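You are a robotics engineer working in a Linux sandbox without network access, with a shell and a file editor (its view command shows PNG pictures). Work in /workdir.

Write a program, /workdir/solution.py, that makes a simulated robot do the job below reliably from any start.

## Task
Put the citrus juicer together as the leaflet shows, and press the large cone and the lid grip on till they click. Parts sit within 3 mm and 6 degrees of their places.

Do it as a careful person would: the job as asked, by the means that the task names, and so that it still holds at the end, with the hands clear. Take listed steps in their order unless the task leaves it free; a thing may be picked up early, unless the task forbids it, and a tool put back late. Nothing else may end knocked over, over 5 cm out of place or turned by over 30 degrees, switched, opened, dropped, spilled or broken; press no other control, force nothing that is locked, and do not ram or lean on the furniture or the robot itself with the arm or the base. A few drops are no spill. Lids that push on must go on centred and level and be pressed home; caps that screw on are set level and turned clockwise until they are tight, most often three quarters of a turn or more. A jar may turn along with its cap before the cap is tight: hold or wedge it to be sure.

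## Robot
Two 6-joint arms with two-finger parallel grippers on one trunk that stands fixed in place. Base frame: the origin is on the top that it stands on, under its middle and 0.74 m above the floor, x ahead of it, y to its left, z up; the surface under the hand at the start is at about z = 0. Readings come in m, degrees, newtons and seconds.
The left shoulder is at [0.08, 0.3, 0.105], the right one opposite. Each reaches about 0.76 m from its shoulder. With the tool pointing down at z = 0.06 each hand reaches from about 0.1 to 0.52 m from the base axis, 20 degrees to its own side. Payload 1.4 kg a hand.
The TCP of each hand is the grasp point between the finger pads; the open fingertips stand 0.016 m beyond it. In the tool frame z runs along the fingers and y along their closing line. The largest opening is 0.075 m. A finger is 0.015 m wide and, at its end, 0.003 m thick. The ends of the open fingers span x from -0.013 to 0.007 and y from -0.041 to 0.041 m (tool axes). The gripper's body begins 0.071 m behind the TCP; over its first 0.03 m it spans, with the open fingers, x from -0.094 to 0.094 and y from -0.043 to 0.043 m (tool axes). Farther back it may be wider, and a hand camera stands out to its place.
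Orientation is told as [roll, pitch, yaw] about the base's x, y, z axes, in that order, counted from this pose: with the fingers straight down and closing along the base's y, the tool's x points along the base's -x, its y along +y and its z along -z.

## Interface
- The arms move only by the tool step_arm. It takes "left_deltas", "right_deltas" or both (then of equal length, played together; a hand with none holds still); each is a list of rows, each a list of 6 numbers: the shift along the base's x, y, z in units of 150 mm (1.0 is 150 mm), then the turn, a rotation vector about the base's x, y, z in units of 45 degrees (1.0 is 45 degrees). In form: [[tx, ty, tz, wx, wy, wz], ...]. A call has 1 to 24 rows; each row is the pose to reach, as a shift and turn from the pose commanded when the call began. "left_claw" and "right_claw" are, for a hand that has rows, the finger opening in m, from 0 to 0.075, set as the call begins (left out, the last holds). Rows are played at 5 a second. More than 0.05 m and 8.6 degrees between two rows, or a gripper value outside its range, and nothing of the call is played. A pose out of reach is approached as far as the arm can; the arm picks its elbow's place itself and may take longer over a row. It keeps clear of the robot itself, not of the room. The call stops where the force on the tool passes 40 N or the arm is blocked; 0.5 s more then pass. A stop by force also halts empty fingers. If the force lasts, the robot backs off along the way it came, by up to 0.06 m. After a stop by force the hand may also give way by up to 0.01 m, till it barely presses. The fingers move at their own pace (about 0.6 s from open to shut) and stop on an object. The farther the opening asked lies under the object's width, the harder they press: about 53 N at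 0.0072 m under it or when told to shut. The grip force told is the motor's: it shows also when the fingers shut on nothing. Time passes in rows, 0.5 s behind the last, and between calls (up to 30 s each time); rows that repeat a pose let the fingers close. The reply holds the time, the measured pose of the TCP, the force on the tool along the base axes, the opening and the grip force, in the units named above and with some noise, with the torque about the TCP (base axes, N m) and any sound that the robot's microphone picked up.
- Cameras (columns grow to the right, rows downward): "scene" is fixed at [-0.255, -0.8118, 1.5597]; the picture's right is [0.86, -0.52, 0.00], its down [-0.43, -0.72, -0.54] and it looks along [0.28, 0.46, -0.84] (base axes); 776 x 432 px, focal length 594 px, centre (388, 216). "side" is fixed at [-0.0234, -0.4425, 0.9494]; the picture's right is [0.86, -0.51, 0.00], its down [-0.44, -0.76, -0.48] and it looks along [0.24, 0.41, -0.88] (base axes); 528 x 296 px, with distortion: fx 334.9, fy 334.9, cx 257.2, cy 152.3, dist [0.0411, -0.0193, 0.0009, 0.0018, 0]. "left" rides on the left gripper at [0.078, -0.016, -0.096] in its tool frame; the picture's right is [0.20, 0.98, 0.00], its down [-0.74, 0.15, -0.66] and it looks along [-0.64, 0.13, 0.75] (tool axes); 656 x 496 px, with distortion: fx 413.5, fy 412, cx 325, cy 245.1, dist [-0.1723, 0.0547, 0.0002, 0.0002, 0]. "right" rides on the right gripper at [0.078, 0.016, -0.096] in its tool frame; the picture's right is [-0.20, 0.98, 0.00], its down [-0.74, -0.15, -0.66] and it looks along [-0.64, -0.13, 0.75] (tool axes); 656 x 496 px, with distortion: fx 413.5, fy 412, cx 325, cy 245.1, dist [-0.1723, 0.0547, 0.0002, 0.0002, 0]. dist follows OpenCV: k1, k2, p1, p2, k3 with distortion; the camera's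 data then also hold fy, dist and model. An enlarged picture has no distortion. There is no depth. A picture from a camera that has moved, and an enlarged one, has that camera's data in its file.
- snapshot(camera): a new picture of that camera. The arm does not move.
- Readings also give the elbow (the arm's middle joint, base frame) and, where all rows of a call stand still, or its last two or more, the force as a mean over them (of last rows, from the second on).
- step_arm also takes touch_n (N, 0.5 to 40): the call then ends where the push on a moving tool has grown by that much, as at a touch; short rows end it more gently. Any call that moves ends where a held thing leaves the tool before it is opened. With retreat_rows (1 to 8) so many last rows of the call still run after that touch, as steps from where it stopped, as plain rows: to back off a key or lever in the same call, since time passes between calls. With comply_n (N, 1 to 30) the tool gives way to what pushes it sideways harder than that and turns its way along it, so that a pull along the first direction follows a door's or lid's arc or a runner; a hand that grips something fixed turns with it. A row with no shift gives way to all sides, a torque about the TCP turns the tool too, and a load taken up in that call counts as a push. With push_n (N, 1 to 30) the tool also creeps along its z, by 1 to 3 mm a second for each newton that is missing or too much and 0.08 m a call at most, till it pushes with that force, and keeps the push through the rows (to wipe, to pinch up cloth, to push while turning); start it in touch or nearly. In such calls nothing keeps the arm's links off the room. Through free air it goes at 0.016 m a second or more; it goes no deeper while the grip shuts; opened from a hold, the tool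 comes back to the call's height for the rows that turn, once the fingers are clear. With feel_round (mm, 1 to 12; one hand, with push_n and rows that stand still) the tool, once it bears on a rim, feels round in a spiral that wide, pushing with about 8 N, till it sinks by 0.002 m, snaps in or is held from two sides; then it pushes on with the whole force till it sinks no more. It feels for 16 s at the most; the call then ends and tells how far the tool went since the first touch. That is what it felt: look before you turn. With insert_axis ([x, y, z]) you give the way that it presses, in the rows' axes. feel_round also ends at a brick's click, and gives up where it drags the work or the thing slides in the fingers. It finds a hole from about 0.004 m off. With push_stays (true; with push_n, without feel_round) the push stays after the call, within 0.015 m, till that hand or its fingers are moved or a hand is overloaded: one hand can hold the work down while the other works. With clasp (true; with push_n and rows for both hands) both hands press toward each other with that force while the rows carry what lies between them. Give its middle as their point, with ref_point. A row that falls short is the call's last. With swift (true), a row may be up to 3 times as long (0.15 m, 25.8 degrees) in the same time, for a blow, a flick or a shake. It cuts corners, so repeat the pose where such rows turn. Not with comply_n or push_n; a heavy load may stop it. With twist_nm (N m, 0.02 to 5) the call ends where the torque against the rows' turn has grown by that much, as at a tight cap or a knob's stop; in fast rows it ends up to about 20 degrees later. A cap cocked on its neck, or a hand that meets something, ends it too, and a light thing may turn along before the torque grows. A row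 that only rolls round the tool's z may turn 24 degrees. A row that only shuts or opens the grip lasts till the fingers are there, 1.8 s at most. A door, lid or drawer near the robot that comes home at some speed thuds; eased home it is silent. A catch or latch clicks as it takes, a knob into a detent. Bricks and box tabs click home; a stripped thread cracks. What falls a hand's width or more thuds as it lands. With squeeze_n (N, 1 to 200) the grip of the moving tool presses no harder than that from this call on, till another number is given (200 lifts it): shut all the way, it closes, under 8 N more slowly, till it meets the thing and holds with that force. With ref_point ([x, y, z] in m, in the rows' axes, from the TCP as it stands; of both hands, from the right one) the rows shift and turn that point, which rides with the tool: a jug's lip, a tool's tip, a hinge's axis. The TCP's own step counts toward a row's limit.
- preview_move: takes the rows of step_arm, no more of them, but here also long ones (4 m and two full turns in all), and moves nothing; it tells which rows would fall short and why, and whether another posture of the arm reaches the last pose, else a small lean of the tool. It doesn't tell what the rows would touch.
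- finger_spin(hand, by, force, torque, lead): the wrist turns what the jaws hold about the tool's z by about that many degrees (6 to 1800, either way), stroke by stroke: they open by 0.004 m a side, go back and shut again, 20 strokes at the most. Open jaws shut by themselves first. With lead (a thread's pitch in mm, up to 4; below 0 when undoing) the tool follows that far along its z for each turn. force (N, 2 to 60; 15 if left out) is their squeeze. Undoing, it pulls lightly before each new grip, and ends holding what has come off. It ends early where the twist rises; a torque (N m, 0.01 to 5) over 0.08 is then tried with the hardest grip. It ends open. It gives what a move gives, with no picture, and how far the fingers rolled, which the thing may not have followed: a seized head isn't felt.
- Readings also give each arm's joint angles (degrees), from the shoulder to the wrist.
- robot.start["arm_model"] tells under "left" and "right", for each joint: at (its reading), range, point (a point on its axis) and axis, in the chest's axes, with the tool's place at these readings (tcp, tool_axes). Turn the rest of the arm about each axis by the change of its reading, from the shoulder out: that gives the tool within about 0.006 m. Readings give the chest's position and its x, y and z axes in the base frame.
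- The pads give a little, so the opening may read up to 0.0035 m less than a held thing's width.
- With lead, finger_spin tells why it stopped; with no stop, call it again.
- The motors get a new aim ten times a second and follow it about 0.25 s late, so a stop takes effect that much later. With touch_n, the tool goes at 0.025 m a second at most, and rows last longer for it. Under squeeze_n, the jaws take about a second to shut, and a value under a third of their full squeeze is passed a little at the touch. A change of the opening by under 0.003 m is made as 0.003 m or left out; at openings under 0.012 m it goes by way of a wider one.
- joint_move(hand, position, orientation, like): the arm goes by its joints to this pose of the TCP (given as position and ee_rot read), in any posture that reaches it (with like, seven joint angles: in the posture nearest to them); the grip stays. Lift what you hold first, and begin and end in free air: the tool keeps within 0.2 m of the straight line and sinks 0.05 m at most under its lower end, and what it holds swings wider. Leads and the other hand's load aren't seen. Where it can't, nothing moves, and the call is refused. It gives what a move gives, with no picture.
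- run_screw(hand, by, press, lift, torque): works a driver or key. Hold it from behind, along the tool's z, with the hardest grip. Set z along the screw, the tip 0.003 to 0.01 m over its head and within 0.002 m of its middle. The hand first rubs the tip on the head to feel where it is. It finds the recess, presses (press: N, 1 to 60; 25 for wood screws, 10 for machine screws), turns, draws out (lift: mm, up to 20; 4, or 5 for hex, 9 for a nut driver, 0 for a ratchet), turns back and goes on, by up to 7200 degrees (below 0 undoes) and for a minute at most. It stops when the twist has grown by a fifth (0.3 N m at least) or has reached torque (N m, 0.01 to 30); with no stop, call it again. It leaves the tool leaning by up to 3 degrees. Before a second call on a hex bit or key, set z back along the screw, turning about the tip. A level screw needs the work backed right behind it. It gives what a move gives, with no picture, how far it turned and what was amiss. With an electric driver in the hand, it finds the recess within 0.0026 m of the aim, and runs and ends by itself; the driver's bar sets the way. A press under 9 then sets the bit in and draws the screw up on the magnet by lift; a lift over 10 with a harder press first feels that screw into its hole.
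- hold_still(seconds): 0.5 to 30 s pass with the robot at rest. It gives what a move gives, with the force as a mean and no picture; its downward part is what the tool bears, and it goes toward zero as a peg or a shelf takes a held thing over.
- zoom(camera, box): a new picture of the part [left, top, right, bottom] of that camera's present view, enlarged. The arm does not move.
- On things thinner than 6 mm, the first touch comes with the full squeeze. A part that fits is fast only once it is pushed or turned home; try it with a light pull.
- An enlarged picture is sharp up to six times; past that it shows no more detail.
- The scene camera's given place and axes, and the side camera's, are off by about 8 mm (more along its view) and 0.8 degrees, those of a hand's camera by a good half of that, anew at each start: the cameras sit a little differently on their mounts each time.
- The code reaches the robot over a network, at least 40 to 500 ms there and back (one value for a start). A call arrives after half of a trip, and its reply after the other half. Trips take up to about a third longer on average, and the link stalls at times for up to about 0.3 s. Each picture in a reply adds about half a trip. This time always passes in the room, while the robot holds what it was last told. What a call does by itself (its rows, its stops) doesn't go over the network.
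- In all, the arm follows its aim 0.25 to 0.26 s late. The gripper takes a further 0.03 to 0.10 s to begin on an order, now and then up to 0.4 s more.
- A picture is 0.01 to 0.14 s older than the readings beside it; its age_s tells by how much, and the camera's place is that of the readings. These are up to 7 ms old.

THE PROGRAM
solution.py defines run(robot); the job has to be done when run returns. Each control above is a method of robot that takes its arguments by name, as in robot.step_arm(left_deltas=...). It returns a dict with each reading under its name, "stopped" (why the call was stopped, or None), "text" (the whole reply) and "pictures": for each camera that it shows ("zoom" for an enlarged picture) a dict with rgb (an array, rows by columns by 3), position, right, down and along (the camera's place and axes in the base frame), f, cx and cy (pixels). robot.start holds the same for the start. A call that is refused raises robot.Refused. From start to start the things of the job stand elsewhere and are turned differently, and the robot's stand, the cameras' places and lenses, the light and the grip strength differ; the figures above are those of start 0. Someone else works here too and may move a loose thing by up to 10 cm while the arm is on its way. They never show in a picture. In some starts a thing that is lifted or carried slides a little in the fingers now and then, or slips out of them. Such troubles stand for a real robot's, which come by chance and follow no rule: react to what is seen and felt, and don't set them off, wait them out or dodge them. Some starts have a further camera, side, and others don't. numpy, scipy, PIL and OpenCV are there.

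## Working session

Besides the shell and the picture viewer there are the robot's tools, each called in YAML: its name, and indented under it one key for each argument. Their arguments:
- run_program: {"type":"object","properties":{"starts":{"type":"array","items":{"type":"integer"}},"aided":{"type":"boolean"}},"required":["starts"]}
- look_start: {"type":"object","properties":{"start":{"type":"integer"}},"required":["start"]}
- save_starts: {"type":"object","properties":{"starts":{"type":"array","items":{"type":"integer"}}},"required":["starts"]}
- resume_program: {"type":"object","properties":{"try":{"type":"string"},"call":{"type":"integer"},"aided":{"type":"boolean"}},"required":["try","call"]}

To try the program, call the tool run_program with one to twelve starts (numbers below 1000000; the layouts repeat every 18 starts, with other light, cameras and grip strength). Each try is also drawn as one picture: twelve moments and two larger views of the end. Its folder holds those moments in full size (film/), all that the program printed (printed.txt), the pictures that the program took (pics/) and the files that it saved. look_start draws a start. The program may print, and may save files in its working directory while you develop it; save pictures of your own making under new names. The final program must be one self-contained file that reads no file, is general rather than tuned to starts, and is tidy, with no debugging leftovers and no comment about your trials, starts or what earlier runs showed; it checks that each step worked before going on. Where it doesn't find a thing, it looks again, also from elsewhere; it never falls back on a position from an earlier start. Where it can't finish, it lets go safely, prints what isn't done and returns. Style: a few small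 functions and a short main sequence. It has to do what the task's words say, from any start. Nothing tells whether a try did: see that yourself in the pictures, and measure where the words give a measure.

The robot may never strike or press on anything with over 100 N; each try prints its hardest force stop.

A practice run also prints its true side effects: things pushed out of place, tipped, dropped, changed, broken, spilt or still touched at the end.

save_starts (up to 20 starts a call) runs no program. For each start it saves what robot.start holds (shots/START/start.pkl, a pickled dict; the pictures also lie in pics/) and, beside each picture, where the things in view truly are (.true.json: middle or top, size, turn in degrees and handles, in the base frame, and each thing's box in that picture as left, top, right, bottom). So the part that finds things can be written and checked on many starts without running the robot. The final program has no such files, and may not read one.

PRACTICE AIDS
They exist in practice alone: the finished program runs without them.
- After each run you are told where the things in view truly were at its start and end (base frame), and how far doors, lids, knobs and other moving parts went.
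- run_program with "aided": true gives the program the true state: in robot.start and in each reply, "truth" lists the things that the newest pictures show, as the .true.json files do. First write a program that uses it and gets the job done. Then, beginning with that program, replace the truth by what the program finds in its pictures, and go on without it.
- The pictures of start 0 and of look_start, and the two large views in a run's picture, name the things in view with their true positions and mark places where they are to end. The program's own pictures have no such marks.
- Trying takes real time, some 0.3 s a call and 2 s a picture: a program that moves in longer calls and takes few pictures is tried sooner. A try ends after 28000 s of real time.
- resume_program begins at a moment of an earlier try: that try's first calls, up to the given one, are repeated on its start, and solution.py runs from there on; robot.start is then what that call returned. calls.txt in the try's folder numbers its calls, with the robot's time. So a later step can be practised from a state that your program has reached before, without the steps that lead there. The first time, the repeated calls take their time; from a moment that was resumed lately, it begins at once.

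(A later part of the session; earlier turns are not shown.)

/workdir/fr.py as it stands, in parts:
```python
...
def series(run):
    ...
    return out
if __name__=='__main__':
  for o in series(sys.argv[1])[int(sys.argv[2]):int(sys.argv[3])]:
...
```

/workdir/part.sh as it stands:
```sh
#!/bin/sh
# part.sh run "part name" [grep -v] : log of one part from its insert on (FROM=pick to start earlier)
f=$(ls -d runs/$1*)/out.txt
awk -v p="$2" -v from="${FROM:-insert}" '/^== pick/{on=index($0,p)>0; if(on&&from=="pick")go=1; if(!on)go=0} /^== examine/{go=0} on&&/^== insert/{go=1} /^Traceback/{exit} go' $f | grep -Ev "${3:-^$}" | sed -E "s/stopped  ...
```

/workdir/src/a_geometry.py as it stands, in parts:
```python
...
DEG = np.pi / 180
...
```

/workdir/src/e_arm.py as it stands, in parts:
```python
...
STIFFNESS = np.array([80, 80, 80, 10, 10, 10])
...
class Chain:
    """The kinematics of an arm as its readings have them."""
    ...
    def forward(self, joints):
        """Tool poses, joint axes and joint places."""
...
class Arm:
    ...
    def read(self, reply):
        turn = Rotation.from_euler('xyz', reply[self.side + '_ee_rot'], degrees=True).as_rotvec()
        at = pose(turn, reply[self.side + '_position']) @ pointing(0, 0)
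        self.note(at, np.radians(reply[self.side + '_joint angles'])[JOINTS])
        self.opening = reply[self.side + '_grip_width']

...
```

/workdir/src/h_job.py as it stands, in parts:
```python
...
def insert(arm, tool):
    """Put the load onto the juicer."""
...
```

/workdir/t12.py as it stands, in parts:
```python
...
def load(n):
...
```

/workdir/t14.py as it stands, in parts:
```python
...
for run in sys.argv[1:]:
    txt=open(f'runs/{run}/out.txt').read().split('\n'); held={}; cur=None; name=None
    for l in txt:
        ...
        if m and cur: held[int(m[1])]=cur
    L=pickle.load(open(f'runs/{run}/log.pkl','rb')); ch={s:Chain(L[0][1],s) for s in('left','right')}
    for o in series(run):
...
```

```bash
cd /workdir; ./part.sh 017_start13 "right lid " '^ +p[0-9]+ . (strai|lid grip|large)' | head -90; echo; FROM=pick ./part.sh 017_start15 "right lid " '^ +p[0-9]+ . (lid grip|large)' | head -90
```

```text
== insert right 
#489 t801 r n13 [279.9 -192.2 296.8] F [0 0 -4] w 12.6 
#490 t804 r n12 [422.7 5.8 295.8] F [-3 -3 -5] w 12.6 load [-0.3 1 216.2] [0 -0.1] 
#491 t809 l n19 [291.2 108.8 279.4] F [1 0 3] w 74.9 
 p210 l lid: ok 0.50 inn [1.3 -0.2 1] 0.4 err [-0.6 2 0] tilt 0.5/1 true [0 1 217.5]
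 p211 r lid: NO 0.39 inn [0.4 0.3 -1.3] 0.6 err [-1.1 2.4 0.2] tilt 0.5/1 true [0 1 217.5]
== line_up right
 p212 l lid: ok 0.50 inn [0.2 -0.1 0.7] 0.0 err [-0.9 2.4 0.1] tilt 0.5/1 true [0 1 217.5]
 p213 r lid: NO 0.39 inn [0.4 0.5 -1.5] 0.6 err [-0.9 2.6 0.1] tilt 0.5/1 true [0 1 217.5]
#497 t814 r n11 [423.6 5.9 241] F [4 2 2] w 12.6 load [1.3 0.8 160.6] [0.6 0.7] 
#498 t815 r n2 [424.3 6.8 242.8] F [1 -1 -3] w 12.6 load [2.6 2.1 162.6] [0.3 0.3] 
#499 t817 r n2 [424.3 4.7 246.3] F [1 0 -2] w 12.6 load [3 0.5 166.1] [-0.1 -0] 
#500 t818 r n2 [422.1 6.9 246.3] F [1 0 -2] w 12.6 load [0.6 2.8 166.1] [0.1 -0.1] 
 p214 l lid: ok 0.48 inn [-0.3 -1.4 -0.6] 0.2 err [-0.6 1.1 -0.1] tilt 0.3/0 true [-2 2 165.5]
 p215 r lid: NO 0.38 inn [0.3 0.9 -1.4] 0.5 err [-1.3 1.2 -0.5] tilt 0.3/0 true [-2 2 166.5]
#503 t820 r n2 [424 5.4 246.6] F [3 2 0] w 12.6 load [2.4 1.4 166] [-0 -0.3] 
#504 t821 r n2 [423.3 7.6 247.5] F [1 1 -2] w 12.6 load [2.1 3.8 166.9] [-0.4 -0.4] 
#505 t822 r n2 [424.5 6.3 246.4] F [-1 -1 -3] w 12.6 load [3 2.3 165.8] [-0.2 -0.2] 
#506 t823 r n2 [423.4 7.4 246.6] F [1 0 -1] w 12.6 load [1.8 3.6 166] [-0.1 -0.3] 
#507 t824 r n2 [422.9 4.8 245.1] F [-3 -1 -4] w 12.6 load [0.7 0.3 164.4] [0.3 0.1] 
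#508 t825 r n2 [422 6.5 245.5] F [-1 -2 -2] w 12.6 load [-0 2.3 164.9] [0.2 -0.1] 
#509 t826 r n2 [424 5.6 246.5] F [-2 -1 -3] w 12.6 load [2.4 1.5 165.9] [-0.1 -0.2] 
== lower right
#510 t828 r n7 [422.5 5.8 232.9] F [3 2 0] w 12.6 load [1 1.3 152.3] [-0.2 0.2] 
#511 t830 r n4 [424.2 4.6 232.8] F [3 2 4] w 12.6 load [3.5 1.1 152.4] [-0.7 -0.6] 
 p216 l lid: ok 0.54 inn [0.4 0.3 -2.5] 0.1 err [0.7 1.1 -0.6] tilt 0.8/1 true [-1 1 153.5]
 p217 r lid: NO 0.39 inn [-0.5 0.9 -1.6] 0.4 err [-1.2 1.5 0] tilt 0.8/1 true [0 1 153.5]
#514 t832 r n3 [423.2 5.7 232.5] F [0 1 1] w 12.6 load [1.8 2.8 152.1] [-0.6 -0.5] 
== release right motor base 
#515 t834 r n6 [423.2 5.7 232.5] F [0 0 1] w 33.5 
#516 t836 r n6 [424.1 5.1 264] F [-4 -4 -5] w 33.5 
 p218 l lid: ok 0.50 inn [0.2 -0.9 0.1] 0.9 err [-1 1.9 -0.8] tilt 0.3/0 true [0 1 152.5]
 p219 r lid: ok 0.41 inn [-1.4 0.6 -1.9] 0.4 err [-0.7 1.5 -0.8] tilt 0.2/0 true [0 1 152.5]
== insert right 
#539 t874 r n19 [518.5 -416.8 274.5] F [-3 0 -2] w 31.3 
#540 t879 r n18 [421.3 7.6 265.4] F [-2 -1 -1] w 31.3 load [-0.6 3.3 239.5] [0.8 -0.4] 
#541 t884 l n21 [281.1 120.2 281.7] F [2 0 3] w 74.9 
 p226 l lid: ok 0.46 inn [-0.8 1.5 1.7] 0.1 err [-1.1 1.2 -0.8] tilt 0.3/0 true [0 1 152.5]
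 p227 r lid: ok 0.42 inn [0.2 0.4 -2.1] 0.5 err [-1.4 1.3 -0.7] tilt 0.2/0 true [0 1 152.5]
== line_up right
 p228 l lid: ok 0.47 inn [0.2 -0 0.2] 0.3 err [-1 1.2 -0.8] tilt 0.2/0 true [0 1 152.5]
 p229 r lid: ok 0.40 inn [0.1 0.9 -2] 0.6 err [-1.2 1.2 -0.8] tilt 0.1/0 true [0 1 152.5]
#547 t888 r n5 [426 5.9 252.2] F [4 3 3] w 31.3 load [3.1 0.3 226.6] [0.7 0.6] 
#548 t888 r n2 [426.2 8.7 258.5] F [0 0 -2] w 31.3 load [3.8 3.4 233] [-0.2 -0.1] 
#549 t890 r n2 [424.8 7.6 260.1] F [2 2 0] w 31.3 load [2.3 2.4 234.6] [-0.2 -0.1] 
 p230 l lid: ok 0.49 inn [0.1 -0.1 0.4] 0.3 err [-1.2 1.2 -0.8] tilt 0.2/0 true [0 1 152.5]
 p231 r lid: ok 0.42 inn [-0.3 1.1 -2.4] 0.7 err [-1.2 1.2 -0.7] tilt 0.1/0 true [0 1 152.5]
#552 t892 r n3 [425.7 7.1 251.3] F [2 2 1] w 31.3 load [2.5 1.1 225.9] [0.3 0.4] 
#553 t893 r n2 [425.2 8 257.6] F [0 0 -3] w 31.3 load [2.2 2.2 232.3] [-0.3 -0.1] 
== lower right
#554 t895 r n7 [425.4 8.7 239] F [5 3 4] w 31.3 load [2.1 2.8 213.6] [0.5 0.2] 
#555 t896 r n4 [425.9 7.5 238.5] F [5 2 5] w 31.3 load [3.3 2.1 213.3] [-1.1 -0.8] 
 p232 l lid: ok 0.46 inn [-0.2 -0.1 -0.3] 0.4 err [-1.1 1.2 -0.7] tilt 0.2/0 true [0 1 152.5]
 p233 r lid: NO 0.40 inn [-1 1.4 -2.2] 0.3 err [-1 1.2 -0.8] tilt 0.2/0 true [0 1 152.5]
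== press right
#558 t899 r n6 [425.4 5.2 234.6] F [2 0 14] w 31.3 load [2.8 -0.4 209.3] [-0.7 -0.2] 
#559 t900 r n3 [424.5 5.4 231.9] F [0 0 15] w 31.3 load [2 -0 206.6] [-1.1 -0.3] ['heard: snap']
#560 t902 r n7 [426.2 6.5 236.8] F [0 -1 1] w 31.3 load [4.1 1.3 211.6] [-1.8 -1.1] 
 p234 l lid: ok 0.45 inn [0 0.1 -0.3] 0.3 err [-1 1.3 -0.8] tilt 0.2/0 true [0 1 152.5]
 p235 r lid: NO 0.37 inn [-1.8 1.1 -2.5] 0.4 err [-1 1.3 -0.8] tilt 0.2/0 true [0 1 152.5]
#563 t904 r n2 [426.6 6.1 237.1] F [0 0 2] w 31.3 load [4.6 0.9 212] [-1.7 -0.6] 
== release right motor base 
#564 t906 r n6 [426.8 5.9 237.1] F [0 2 0] w 53.3 
#565 t908 r n6 [426.8 5.3 268] F [-5 -3 -4] w 53.3 
 p236 l lid: ok 0.44 inn [0.5 0.2 -0.5] 0.3 err [-0.9 1.3 -0.8] tilt 0.2/0 true [0 1 152.5]
 p237 r lid: ok 0.40 inn [-2.7 0.6 -2.4] 0.8 err [-0.7 1.1 -0.9] tilt 0.3/0 true [0 1 152.5]
#568 t914 l n21 [293.3 386.5 290.4] F [-1 -2 -3] w 74.9 
#569 t917 r n16 [261 -162 293.1] F [2 2 2] w 74.9 
#570 t921 r n15 [284.9 -385.3 294.3] F [2 0 2] w 74.9 

== pick right lid 
#499 t863 r n12 [440.8 -217.2 112.4] F [4 1 2] w 33.5 
 p222 r lid: ok 0.45 inn [3.2 2.6 2.5] 0.6 err [10.2 -1.7 1.8] tilt 0.4/0
#501 t865 r n4 [442.2 -217.4 103.3] F [0 1 1] w 33.5 
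 p223 r lid: ok 0.44 inn [0.2 0.2 0.6] 0.5 err [10.4 -1.8 1.9] tilt 0.3/0
#503 t867 r n4 [442.5 -218.1 90.7] F [0 0 2] w 33.5 
 p224 r lid: ok 0.42 inn [1.7 -0.2 0.2] 0.1 err [10 -1.3 1.9] tilt 0.2/0
#505 t869 r n2 [441.7 -217.7 86.1] F [0 -2 2] w 33.5 
#506 t871 r n7 [442.4 -217.4 86.3] F [0 -1 0] w 27.9 
!! SETBACK the fingers missed the lid
#507 t873 l n6 [295.8 387.2 296.9] F [0 1 0] w 75.0 
#508 t874 l n2 [295.8 387.2 296.9] F [0 0 1] w 75.0 
#509 t876 r n6 [442.7 -218.1 86.4] F [1 0 1] w 48.0 
#510 t878 r n5 [444.3 -217.6 114.3] F [1 0 -3] w 48.0 
== pick right lid 
#513 t886 r n12 [439.4 -217.5 111.3] F [0 0 2] w 33.2 
 p226 r lid: ok 0.45 inn [1.1 3.2 3] 0.4 err [9.8 -2.2 1.4] tilt 0.4/0
#515 t888 r n3 [441.2 -217.2 102] F [1 0 2] w 33.2 
 p227 r lid: ok 0.44 inn [0.1 0.2 0.3] 0.6 err [9.9 -2.2 1.5] tilt 0.3/0
#517 t890 r n4 [440.8 -217.3 88.7] F [0 0 2] w 33.2 
 p228 r lid: ok 0.44 inn [1.5 0.2 0.4] 0.2 err [9.7 -1.7 1.6] tilt 0.2/0
#519 t893 r n6 [442.2 -218 89.3] F [-2 -1 0] w 12.7 
#520 t895 r n6 [443.5 -218 114.6] F [-1 0 -4] w 12.7 
 p229 r lid: ok 0.40 inn [-0.6 -0 -0] 0.6 err [10.1 -1.9 2.1] tilt 0.7/0
== insert right 
#522 t899 r n13 [290.5 -178.6 311.8] F [0 0 -3] w 12.7 
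#523 t902 r n12 [389.7 1 296.1] F [-3 -4 -5] w 12.7 load [3.6 -1.9 214.4] [-0.2 -0.1] 
#524 t907 l n19 [269.9 98.6 277.8] F [2 0 2] w 75.0 
 p230 l strainer: ok 0.74 inn [-0.7 2.1 1.3] 0.2 err [10.8 -1.8 0.4] tilt 0.2/0 true [0 1 119.5]
 p231 l strainer: ok 0.74 inn [0 0.1 0] 0.2 err [10.8 -1.8 0.4] tilt 0.2/0 true [0 1 119.5]
 p231 l lid: ok 0.47 inn [-0.4 -0.3 3.3] 0.4 err [9 -0.7 0.6] tilt 0.7/1 true [5 -2 215.5]
 p232 r strainer: ok 0.55 inn [2.8 -0.9 0.4] 0.9 err [10.8 -1.7 0.4] tilt 0.2/0 true [0 1 119.5]
 p232 r lid: NO 0.35 inn [1 -0.1 -0.9] 0.5 err [9.7 -0.9 0.6] tilt 0.8/1 true [5 -2 215.5]
== line_up right
 p233 l strainer: ok 0.75 inn [0 0 -0.] 0.1 err [10.7 -1.7 0.4] tilt 0.2/0 true [0 1 119.5]
 p233 l lid: ok 0.48 inn [-0.1 -0 -0.2] 0.0 err [9.6 -0.9 0.6] tilt 0.8/1 true [5 -2 215.5]
 p234 r strainer: ok 0.53 inn [-0.5 -1.2 0.3] 1.3 err [10.8 -1.7 0.4] tilt 0.2/0 true [0 1 119.5]
 p234 r lid: NO 0.35 inn [0.7 -0.1 -0.9] 0.5 err [9.6 -0.7 0.7] tilt 0.8/1 true [5 -2 215.5]
#530 t913 r n10 [388.2 2.4 242.9] F [4 2 1] w 12.7 load [2.5 -1.1 161.2] [0.3 0.4] 
#531 t914 r n2 [388.6 2.5 243.9] F [1 0 -3] w 12.7 load [3.2 -0.9 162.2] [0.1 0.2] 
#532 t915 r n2 [388.4 2.8 244] F [0 -2 -4] w 12.7 load [3.1 -0.5 162.3] [0.1 0.2] 
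#533 t916 r n2 [388.5 3 244] F [0 -2 -3] w 12.7 load [3.2 -0.3 162.3] [0.1 0.2] 
#534 t918 r n2 [388.1 3.1 246.1] F [-2 -3 -5] w 12.7 load [2.8 -0.1 164.4] [0.1 0.2] 
 p235 l strainer: ok 0.56 inn [0 0.1 -0.1] 0.2 err [10.7 -1.7 0.4] tilt 0.2/0 true [0 1 119.5]
 p235 l lid: ok 0.49 inn [-0.6 -0.7 1.1] 0.1 err [9.2 -0 0.9] tilt 0.6/1 true [2 -1 164.5]
 p236 r strainer: NO 0.48 inn [1.4 0.1 1.2] 0.6 err [10.8 -1.7 0.4] tilt 0.2/0 true [0 1 119.5]
 p236 r lid: NO 0.36 inn [1.3 0.1 -0.7] 0.6 err [9.5 -0.4 0.8] tilt 0.7/1 true [2 -1 164.5]
#537 t920 r n2 [387.8 2.9 246.1] F [0 -1 -2] w 12.7 load [2.6 -1 164.2] [-0.1 0.3] 
== lower right
#538 t922 r n7 [389 5.4 240.7] F [2 3 4] w 12.7 load [6.1 3.7 159.1] [-1.5 -1.3] 
#539 t924 r n6 [391 7.1 238.7] F [1 1 5] w 12.7 load [9.3 5.1 157.3] [-2.2 -1.2] 
== wiggle right 
#540 t928 r n13 [390.7 7.3 237.9] F [4 2 3] w 12.7 load [8.4 5.2 156.4] [-1.8 -1.1] 
#541 t931 r n12 [391.3 6.6 237.3] F [-4 -3 -3] w 12.7 load [8.7 4.2 155.8] [-1.6 -0.9] 
#542 t933 r n6 [392.1 5.9 236.7] F [0 2 8] w 12.7 load [9.2 3.7 155.1] [-1.5 -1.1] 
 p237 l strainer: NO 0.48 inn [0.5 0 0.7] 0.0 err [9.8 -1.7 0.4] tilt 0.2/0 true [1 1 119.5]
 p237 l lid: ok 0.51 inn [-2 -0.3 -1.6] 4.7 err [11.3 -1.7 -0.2] tilt 2.8/3 true [3 4 156.5]
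 p238 r strainer: NO 0.35 inn [0.2 -0.6 -0.4] 0.4 err [9.8 -1.6 0.4] tilt 0.2/0 true [1 1 119.5]
 p238 r lid: NO 0.37 inn [0.7 -0.1 -2] 0.4 err [11.9 -1.4 -0.5] tilt 2.7/3 true [3 4 156.5]
#545 t936 r n3 [391.7 5.8 236.6] F [1 1 2] w 12.7 load [4.9 1.6 155.4] [2.2 1.2] 
== release right motor base 
#546 t938 r n6 [391.9 6.5 236.9] F [0 1 0] w 33.5 
#547 t940 r n6 [394.4 8.6 267.4] F [-3 -3 -4] w 33.5 
 p239 l strainer: NO 0.48 inn [0.7 0 0.7] 0.1 err [9.8 -1.6 0.4] tilt 0.2/0 true [1 1 119.5]
 p239 l lid: ok 0.47 inn [-0.1 0.1 -0.8] 0.3 err [10.8 -1.3 0.3] tilt 2.8/3 true [3 4 156.5]
 p240 r strainer: NO 0.40 inn [0.7 -2.4 1.3] 1.0 err [9.8 -1.6 0.4] tilt 0.2/0 true [1 1 119.5]
 p240 r lid: NO 0.35 inn [0.4 0 -0.5] 0.5 err [10.8 -1.3 0.3] tilt 2.8/3 true [3 4 156.5]
== pick right lid grip 
#554 t958 r n9 [457.2 -351.8 55.4] F [4 0 1] w 53.0 
#556 t960 r n3 [458.5 -350.5 49.4] F [4 -2 0] w 53.0 
#558 t962 r n5 [458.2 -351.3 37.8] F [0 0 2] w 53.0 
#560 t964 r n3 [457.7 -350 29.2] F [0 -1 2] w 53.0 
#561 t965 r n3 [457.5 -352.4 29.4] F [0 1 -1] w 53.0 
#562 t966 r n2 [459.6 -350.8 31.6] F [0 0 -2] w 53.0 
#563 t968 r n2 [459.9 -352.5 32] F [0 1 -2] w 53.0 
#564 t969 r n2 [459.7 -350.6 32.1] F [0 -1 -1] w 53.0 
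#565 t970 r n2 [460 -352.4 32.2] F [0 0 -2] w 53.0 
#566 t971 r n2 [460.4 -350.2 32.3] F [1 0 -2] w 53.0 
#567 t973 r n7 [460.8 -350.2 32.6] F [1 0 1] w 30.7 
#568 t975 r n6 [462.7 -351.2 61] F [0 1 -3] w 30.7 
== insert right 
#570 t980 r n16 [508.8 -358.9 277.1] F [-4 1 -4] w 30.7 
#571 t984 r n16 [397.5 8.9 274.6] F [0 0 -1] w 30.7 load [10.8 3.8 248.5] [-1 -0.5] 
#572 t988 l n19 [273.3 102 317.1] F [2 0 3] w 75.0 
 p246 l strainer: NO 0.41 inn [-0.3 1.3 2] 0.3 err [9.5 -1.9 0.3] tilt 0.1/0 true [1 1 119.5]
 p247 l lid: ok 0.49 inn [-0.8 1.1 0.7] 0.3 err [10.6 -1.7 0.3] tilt 2.8/3 true [3 4 156.5]
 p248 r lid: NO 0.36 inn [1.2 -0.4 -2.1] 0.7 err [10.5 -1.5 0.3] tilt 2.8/3 true [3 4 156.5]
== line_up right
 p249 l lid: ok 0.50 inn [0.1 0.2 -0.1] 0.1 err [10.5 -1 0.2] tilt 2.9/3 true [3 4 156.5]
 p250 r lid: NO 0.35 inn [-1.4 0.6 -2.8] 0.7 err [10.3 -0.9 0.2] tilt 2.9/3 true [3 4 156.5]
```

View /workdir/runs/017_start13/film.png

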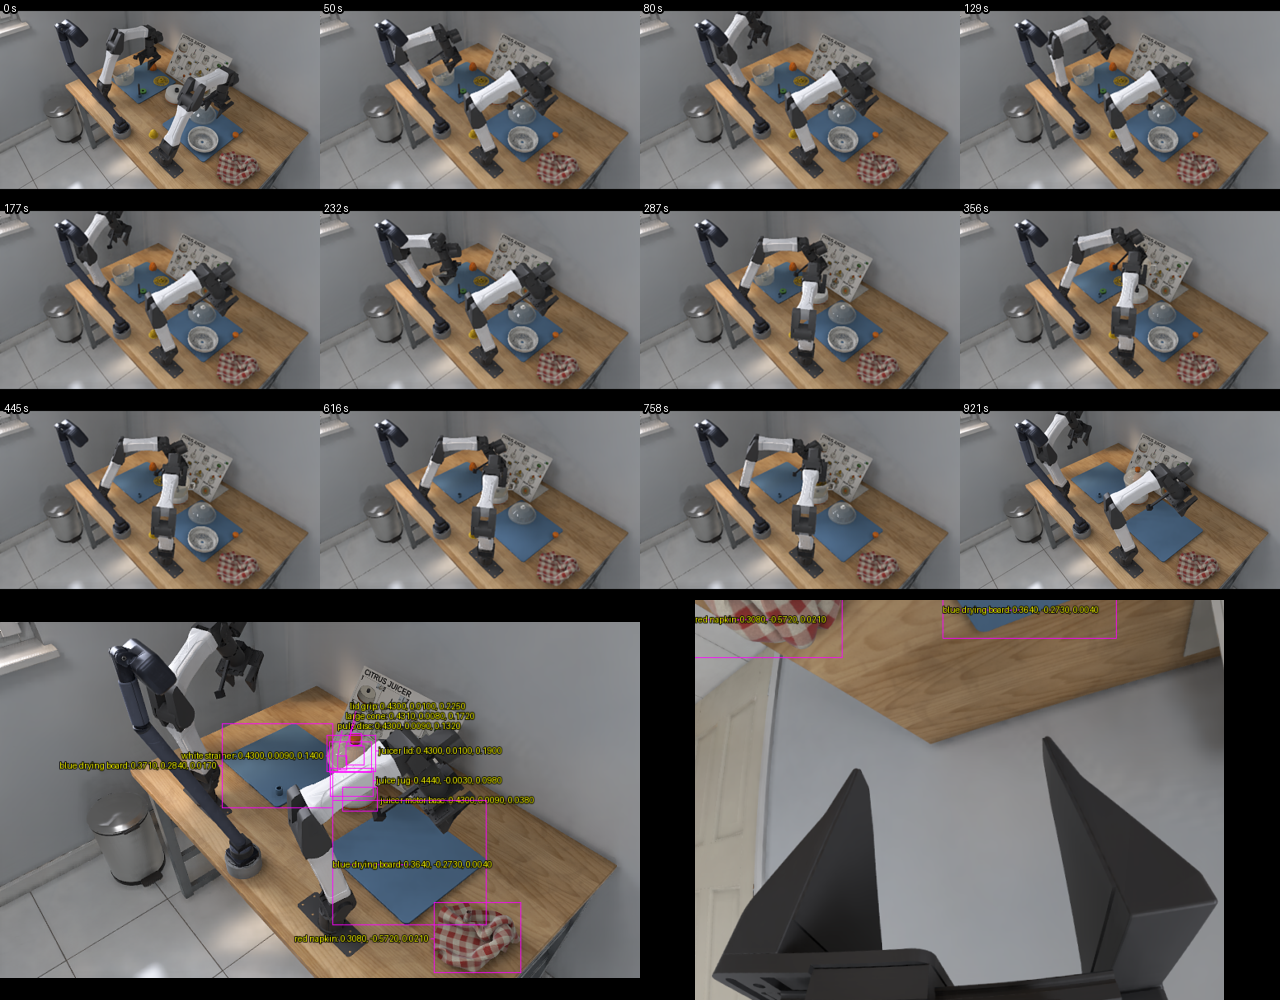

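```bash
cd /workdir; cp -r src src_old2; grep -B7 -A3 'SETBACK the collar' runs/017_start15/out.txt | cut -c1-150; grep -B16 -A22 'SETBACK the small' runs/017_start15/out.txt | grep -v 'detect' | cut -c1-150
cat > t15.py <<'E'
from fr import *
import re
def data(run):
    txt=open(f'runs/{run}/out.txt').read().split('\n'); free={}; ok=True; load={}; cur=None
    W={'jug':2.5,'strainer':1,'lid':1}
    for l in txt:
        if l.startswith('== pick'): name=' '.join(l.split()[3:]); ok=True; cur=None
        if l.startswith('== insert'): cur=(l.split()[2],W.get(name,.2))
        if l.startswith(('== lower','== press')): ok=False
        if l.startswith(('== examine','== seek')): ok=True; cur=None
        m=re.match(r'#(\d+)',l)
        if m and ok: free[int(m[1])]=cur
    L=pickle.load(open(f'runs/{run}/log.pkl','rb')); ch={s:Chain(L[0][1],s) for s in('left','right')}; out=[]
    for o in series(run):
        if o['n'] in free and not o['stop'] and o['s']+'_claw' not in o['k']:
            at,ax,pt=ch[o['s']].forward(o['q1']); c=free[o['n']]
            o['lever']=np.cross(ax,at[:3,3]+.011*at[:3,2]-pt)@Z; o['W']=c[1] if c and c[0]==o['s'] else 0
            o['wl']=np.cross(ax,at[:3,3]-.12*at[:3,2]-pt)@Z
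            rows=np.array(o['k'][o['s']+'_deltas'])*np.repeat([.15,45*DEG],3); o['speed']=norm(rows[-1,:3]-rows[-2,:3]) if len(rows)>1 else 0
            o['run']=run; out.append(o)
    return out
if __name__=='__main__':
  D=sum((data(r) for r in sys.argv[1:]),[]); pickle.dump(D,open('/tmp/D.pkl','wb'))
  for j in range(6):
    for sg in (1,-1):
        line=f'j{j+1}{"+-"[sg<0]}'
        for lo,hi in ((.15,.5),(.5,1.5),(1.5,5),(5,200)):
            v=np.array([(o['c1']-o['q1'])[j]-o['lever'][j]*o['W']/STIFFNESS[j] for o in D if lo<sg*(o['q1']-o['q0'])[j]/DEG<hi])/DEG
            line+=f'   {np.median(v):5.2f} ±{np.std(v):.2f} ({len(v):3d})'
        print(line)
E
python t15.py 016_start15 016_start13 017_start15 017_start13
```

```text
#177 t362 l n23 [294.7 205.9 116.8] F [0 0 2] w 74.7  
   p93 l collar: ok 0.89 n177 inn [0. 0. 0.] 0.0 sd 100.1 err [ 9.2 -0.3  0.8] tilt 0.6/0
   detect left collar False 0.89
== plan collar 1.08 left tilts 25.1 25.4
== pick left collar 
#179 t367 l n7 [334.2 200.3  55.3] F [ 0 -2  2] w 64.8  
   p94 l collar: NO 0.23 n79 inn [19.  33.5 -0.9] 6.7 sd 2.2 err [ 11.2 -64.3  -0.2] tilt 0.6/0
!! SETBACK the collar is not where it was
#181 t370 l n7 [335.5 199.6  56. ] F [1 0 0] w 74.7  
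#182 t372 l n5 [336.2 199.3  84.6] F [ 0  0 -2] w 74.7  
#183 t374 r n6 [ 295.4 -387.4  312. ] F [0 0 1] w 75.0  
== pick left small cone 
#331 t611 l n7 [ 112.3 -135.9   77.7] F [0 0 2] w 62.0  
   p149 l small cone: ok 0.69 n199 inn [2.8 1.4 0.7] 0.4 sd 2.2 err [ 8.3 -7.   0.3] tilt 0.9/0
#333 t612 l n3 [ 114.2 -138.1   69.7] F [0 0 0] w 62.0  
   p150 l small cone: ok 0.65 n199 inn [ 0.2  0.  -0.3] 0.2 sd 1.1 err [ 8.4 -6.8  0.3] tilt 0.9/0
#335 t615 l n7 [ 112.9 -137.    28.8] F [0 0 2] w 62.0  
   p151 l small cone: ok 0.60 n195 inn [-1.   0.8 -0.6] 0.2 sd 1.4 err [ 7.9 -6.7  0.6] tilt 0.9/0
#337 t617 l n3 [ 114.3 -136.6   22.2] F [-1  1  2] w 62.0  
#338 t618 l n2 [ 112.3 -137.8   21.8] F [0 1 2] w 62.0  
#339 t619 l n2 [ 113.4 -136.6   21.6] F [-1  4 -1] w 62.0  
#340 t620 l n2 [ 112.2 -138.1   23.8] F [0 4 0] w 62.0  
#341 t621 l n2 [ 115.  -139.9   25.2] F [-2  3  0] w 62.0  
#342 t622 l n2 [ 112.7 -139.2   24.9] F [0 3 0] w 62.0  
#343 t624 l n2 [ 114.9 -137.7   24.4] F [-1  3  0] w 62.0  
#344 t625 l n6 [ 114.4 -137.9   24.8] F [ 0  1 -1] w 40.0  
#345 t629 l n10 [ 115.3 -137.7   78.6] F [-1 -1 -1] w 20.1  ['stopped in row 10 (left hand): the held thing left the tool; the commanded pose is now t
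!! SETBACK the small cone slipped out
#346 t631 l n6 [ 114.7 -137.5   78.1] F [ 0  0 -1] w 40.3  
#347 t633 l n5 [ 115.4 -137.6  103.6] F [ 0  0 -2] w 40.3  
#348 t635 r n6 [ 301.1 -390.4  312.1] F [ 0 -1  1] w 75.0  
#349 t636 r n2 [ 301.1 -390.4  312.1] F [0 0 1] w 75.0  
== seek  
#354 t644 l n24 [239.3 237.9 215.2] F [ 2 -2  1] w 40.3  
   p156 l motor base: ok 0.55 n242 inn [2.7 1.6 1. ] 0.7 sd 2.5 err [ 8.2 -0.6  1.6] tilt 0.4/0 true [0. 0. 0.]
   p156 l large cone: ok 0.90 n170 inn [ 0.6 -3.   0.6] 0.2 sd 1.9 err [10.3  2.7 -1.6] tilt 0.8/0
#360 t651 l n14 [297.9 389.2 294.8] F [-1 -1 -3] w 75.0  
#361 t654 r n14 [ 240.2 -225.2  221.4] F [2 0 2] w 75.0  
   p161 r lid: ok 0.49 n477 inn [-2.5 -1.1  0.9] 0.5 sd 2.3 err [ 8.9 -1.   1.9] tilt 0.3/0
   p161 r lid grip: ok 0.78 n208 inn [-2.  -0.1  2.7] 0.4 sd 1.7 err [15.4 -2.8 -2.3] tilt 1.6/0
#367 t660 r n15 [ 300.  -391.4  308.8] F [-1  1 -4] w 75.0  
#368 t663 l n9 [220.2 394.2 212.9] F [3 0 2] w 75.0  
#374 t668 l n9 [297.5 389.6 295. ] F [-2  1 -2] w 75.0  
j1+    0.22 ±0.14 (157)    0.32 ±0.13 ( 11)    0.35 ±0.17 ( 11)    0.40 ±0.21 ( 63)
j1-   -0.17 ±0.10 (143)   -0.35 ±0.19 (  5)   -0.31 ±0.00 (  1)   -0.34 ±0.22 ( 26)
j2+    0.74 ±0.51 ( 27)    0.56 ±0.31 ( 48)    0.59 ±0.40 ( 20)    0.97 ±0.29 ( 34)
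j2-   -1.34 ±0.60 ( 60)   -1.05 ±0.49 ( 25)   -1.04 ±0.47 ( 34)   -0.49 ±0.26 ( 58)
j3+    0.48 ±0.73 ( 32)    0.74 ±0.35 ( 60)    0.78 ±0.32 ( 72)    0.63 ±0.23 ( 81)
j3-   -0.57 ±0.36 ( 40)   -0.55 ±0.41 ( 26)   -1.12 ±0.24 ( 13)   -0.99 ±0.55 ( 67)
j4+    0.63 ±0.52 ( 43)    0.61 ±0.38 ( 20)    0.61 ±0.22 ( 45)    0.85 ±0.52 ( 76)
j4-   -0.81 ±0.56 ( 61)   -0.89 ±0.38 ( 53)   -1.06 ±0.33 ( 83)   -1.04 ±0.39 ( 35)
j5+    0.59 ±0.34 ( 88)    0.65 ±0.33 ( 38)    0.92 ±0.35 ( 16)    0.46 ±0.29 (  6)
j5-   -0.47 ±0.32 ( 68)   -0.17 ±0.48 ( 36)   -0.32 ±0.21 (  7)   -0.60 ±0.27 ( 23)
j6+    0.51 ±0.29 ( 68)    0.44 ±0.43 ( 41)    0.74 ±0.37 (  7)    0.84 ±0.30 ( 12)
j6-   -0.45 ±0.29 ( 71)   -0.40 ±0.44 ( 40)   -0.39 ±0.28 (  6)   -0.57 ±0.22 ( 24)
```

```bash
cd /workdir; cat > /tmp/a.py <<'E'
import os; os.chdir('/workdir'); import sys; sys.path.insert(0,'.')
from fr import *
np.set_printoptions(precision=2)
D=pickle.load(open('/tmp/D.pkl','rb'))
for o in D:
    if o['run']=='017_start13' and o['n'] in (490,497,498,499,500,540,547,548,549,552,553): print(o['n'],'q',(o['q1']/DEG)[1:4].round(),'dq',((o['q1']-o['q0'])/DEG)[:5],'dc',((o['c1']-o['c0'])/DEG)[:5],'lead',((o['c1']-o['q1'])/DEG)[:5],'sag',(o['lever']*o['W']/STIFFNESS/DEG)[1:4])
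for j in range(6):
  for st in ('15','13'):
    for s in ('left','right'):
        R=[o for o in D if o['run'].endswith(st) and o['s']==s and .5<abs(o['q1']-o['q0'])[j]/DEG<(8 if j in(1,2,3) else 200)]
        A=np.array([[np.sign((o['q1']-o['q0'])[j]),o['wl'][j]*(j>0),o['lever'][j]*o['W']/STIFFNESS[j]/DEG*(j>0)] for o in R]); y=np.array([(o['c1']-o['q1'])[j]/DEG for o in R])
        x=np.linalg.lstsq(A,y,rcond=None)[0]; x0=np.linalg.lstsq(A[:,[0,2]],y,rcond=None)[0]
        print(f'j{j+1}',st,s[0],len(R),x,'res',np.std(y-A@x).round(2),'without',np.std(y-A[:,[0,2]]@x0).round(2))
E
python /tmp/a.py
```

```text
490 q [25. 42. 66.] dq [ 12.28  40.48 -38.09 -13.3   -6.52] dc [ 12.4   41.79 -37.88 -15.54  -7.29] lead [ 0.36  0.73 -1.25 -1.94 -0.5 ] sag [-0.33 -0.25 -0.87]
497 q [18. 66. 51.] dq [  0.28  -7.15  23.91 -15.4    0.64] dc [  0.28  -9.51  25.22 -15.46   1.55] lead [ 0.31 -1.72  0.3  -1.85  0.36] sag [-0.33 -0.28 -0.85]
498 q [18. 66. 51.] dq [ 0.03 -0.12  0.01 -0.39  0.05] dc [-0.34 -0.32 -1.5  -0.14 -1.16] lead [-0.06 -1.92 -1.21 -1.6  -0.86] sag [-0.33 -0.28 -0.86]
499 q [17. 66. 50.] dq [-0.24 -0.57  0.21 -0.13 -0.14] dc [-0.33 -0.01 -0.18  1.68 -0.2 ] lead [-0.15 -1.36 -1.6   0.21 -0.93] sag [-0.33 -0.28 -0.87]
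500 q [17. 66. 51.] dq [ 0.28  0.07 -0.16  0.21 -0.28] dc [ 0.67  0.    0.27 -0.   -0.01] lead [ 0.23 -1.43 -1.17 -0.01 -0.66] sag [-0.33 -0.28 -0.87]
540 q [28. 41. 70.] dq [54.09  0.49  0.02  0.56 -0.89] dc [54.42 -0.01  0.01 -0.01  0.  ] lead [ 0.43  0.38 -0.49  0.13  0.38] sag [-0.07 -0.05 -0.15]
547 q [26. 48. 65.] dq [-0.23 -2.08  6.85 -4.69  0.5 ] dc [-0.62 -3.85  7.75 -5.8   0.7 ] lead [ 0.   -1.42  0.46 -1.    0.56] sag [-0.07 -0.05 -0.15]
548 q [26. 47. 65.] dq [ 0.23 -0.13 -0.79 -0.3   0.02] dc [ 0.53 -0.32 -1.52 -0.16 -0.29] lead [ 0.3  -1.62 -0.27 -0.86  0.25] sag [-0.07 -0.05 -0.15]
549 q [26. 47. 65.] dq [ 0.   -0.29  0.02  0.27  0.  ] dc [-0.12  0.43 -0.    2.08  0.01] lead [ 0.18 -0.9  -0.28  0.94  0.26] sag [-0.07 -0.05 -0.15]
552 q [26. 49. 64.] dq [ 0.04 -0.15  2.01 -1.08  0.29] dc [ 0.24 -0.15  2.03 -2.41  0.51] lead [ 0.38 -0.9  -0.27 -0.38  0.47] sag [-0.07 -0.05 -0.15]
553 q [26. 48. 64.] dq [ 0.07 -0.08 -1.09  0.37 -0.09] dc [ 0.04 -0.03 -1.51  1.4  -1.2 ] lead [ 0.35 -0.85 -0.69  0.65 -0.65] sag [-0.07 -0.05 -0.15]
j1 15 l 36 [0.48 0.   0.  ] res 0.16 without 0.16
j1 15 r 18 [0.49 0.   0.  ] res 0.28 without 0.28
j1 13 l 39 [0.33 0.   0.  ] res 0.17 without 0.17
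j1 13 r 24 [0.27 0.   0.  ] res 0.14 without 0.14
j2 15 l 62 [0.73 0.38 1.91] res 0.44 without 0.45
j2 15 r 29 [0.56 0.39 1.43] res 0.34 without 0.35
j2 13 l 53 [0.76 0.59 5.91] res 0.35 without 0.36
j2 13 r 27 [0.59 0.21 2.99] res 0.3 without 0.3
j3 15 l 72 [0.79 0.18 0.64] res 0.28 without 0.28
j3 15 r 23 [ 0.97  1.61 -0.24] res 0.26 without 0.33
j3 13 l 76 [ 0.67 -0.64  1.05] res 0.39 without 0.39
j3 13 r 23 [0.77 0.64 1.63] res 0.34 without 0.35
j4 15 l 83 [0.81 8.69 0.85] res 0.29 without 0.29
j4 15 r 34 [  1.04 -18.12   1.73] res 0.27 without 0.45
j4 13 l 83 [ 0.84 10.57  0.77] res 0.34 without 0.34
j4 13 r 34 [0.7  4.2  0.62] res 0.26 without 0.26
j5 15 l 32 [  0.52 -28.1   -0.47] res 0.3 without 0.29
j5 15 r 26 [   0.58 -395.65  -13.18] res 0.49 without 0.48
j5 13 l 37 [  0.48 -60.08  -0.02] res 0.34 without 0.37
j5 13 r 31 [  0.34 -45.3    1.46] res 0.23 without 0.24
j6 15 l 33 [ 0.49  7.19 -5.77] res 0.26 without 0.26
j6 15 r 27 [   0.54  764.02 -111.03] res 0.53 without 0.63
j6 13 l 54 [  0.44   7.53 -47.32] res 0.22 without 0.22
j6 13 r 16 [   0.71 -104.59  -12.2 ] res 0.17 without 0.19
```

```bash
cd /workdir; ls; wc -l src/*.py; cat mk.sh
```

```text
cal.pkl
dev.py
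devfoot.py
e1.py
e2.py
e3.py
e4.py
e5.py
ed.py
finger.pkl
finger2.pkl
fr.py
fr2.py
kin.py
lg.sh
mk.sh
mont.py
part.sh
pics
runs
shapes0.py
shots
show.py
solution.py
src
src_old1
src_old2
start0
t1.py
t10.py
t11.py
t12.py
t13.py
t14.py
t15.py
t2.py
t3.py
t4.py
t5.py
t6.py
t7.py
t8.py
t9.py
u.py
v
vis.py
x1.py
x2.py
x3.py
  228 src/a_geometry.py
   68 src/b_parts.py
  174 src/c_vision.py
  186 src/d_belief.py
  196 src/e_arm.py
  193 src/f_plan.py
  126 src/g_search.py
  190 src/h_job.py
 1361 total
#!/bin/sh
# mk.sh [final]: build solution.py from src/
cd /workdir; cat src/[a-h]_*.py > solution.py; [ "$1" = final ] || cat devfoot.py $1 >> solution.py; python -m pyflakes solution.py 2>/dev/null | head; python -c "import ast;ast.parse(open('solution.py').read())"
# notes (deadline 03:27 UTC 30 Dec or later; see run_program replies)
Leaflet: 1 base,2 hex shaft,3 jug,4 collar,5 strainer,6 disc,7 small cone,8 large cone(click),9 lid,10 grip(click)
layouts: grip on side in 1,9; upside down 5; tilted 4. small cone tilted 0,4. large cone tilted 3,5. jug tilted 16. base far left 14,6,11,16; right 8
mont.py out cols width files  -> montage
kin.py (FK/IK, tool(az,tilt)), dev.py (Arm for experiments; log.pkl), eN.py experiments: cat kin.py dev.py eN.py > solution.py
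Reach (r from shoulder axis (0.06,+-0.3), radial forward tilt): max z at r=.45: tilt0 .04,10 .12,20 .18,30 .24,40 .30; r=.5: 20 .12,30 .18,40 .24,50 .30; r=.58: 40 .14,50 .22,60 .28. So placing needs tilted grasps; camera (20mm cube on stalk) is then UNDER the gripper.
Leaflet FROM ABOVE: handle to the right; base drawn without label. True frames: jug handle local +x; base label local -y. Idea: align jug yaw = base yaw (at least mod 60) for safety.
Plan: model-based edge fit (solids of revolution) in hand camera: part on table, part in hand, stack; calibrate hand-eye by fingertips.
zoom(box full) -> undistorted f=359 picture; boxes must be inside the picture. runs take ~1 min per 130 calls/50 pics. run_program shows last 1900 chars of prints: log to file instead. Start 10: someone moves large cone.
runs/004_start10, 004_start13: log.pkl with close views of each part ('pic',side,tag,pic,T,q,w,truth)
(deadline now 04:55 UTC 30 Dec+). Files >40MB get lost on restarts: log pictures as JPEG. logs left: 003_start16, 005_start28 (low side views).
Design: watcher arm camera + holder camera both fit stack & held part; joint-space friction (deadband) compensation needed.
vis.py: Shape/View/fit (edge fit, works; 0.05 s). u.py helpers (pics(run), mont, dots). shapes0.py initial outlines. t1.py overlay test.
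FK(arm_model) == readings within rounding. Joint deadband (cmd-q after move, deg): j1 .35, j2 .9, j3 .9, j4 .7, j5 .85, j6 .65; creeps with time. Read camera pose off by 4-6 deg.
```

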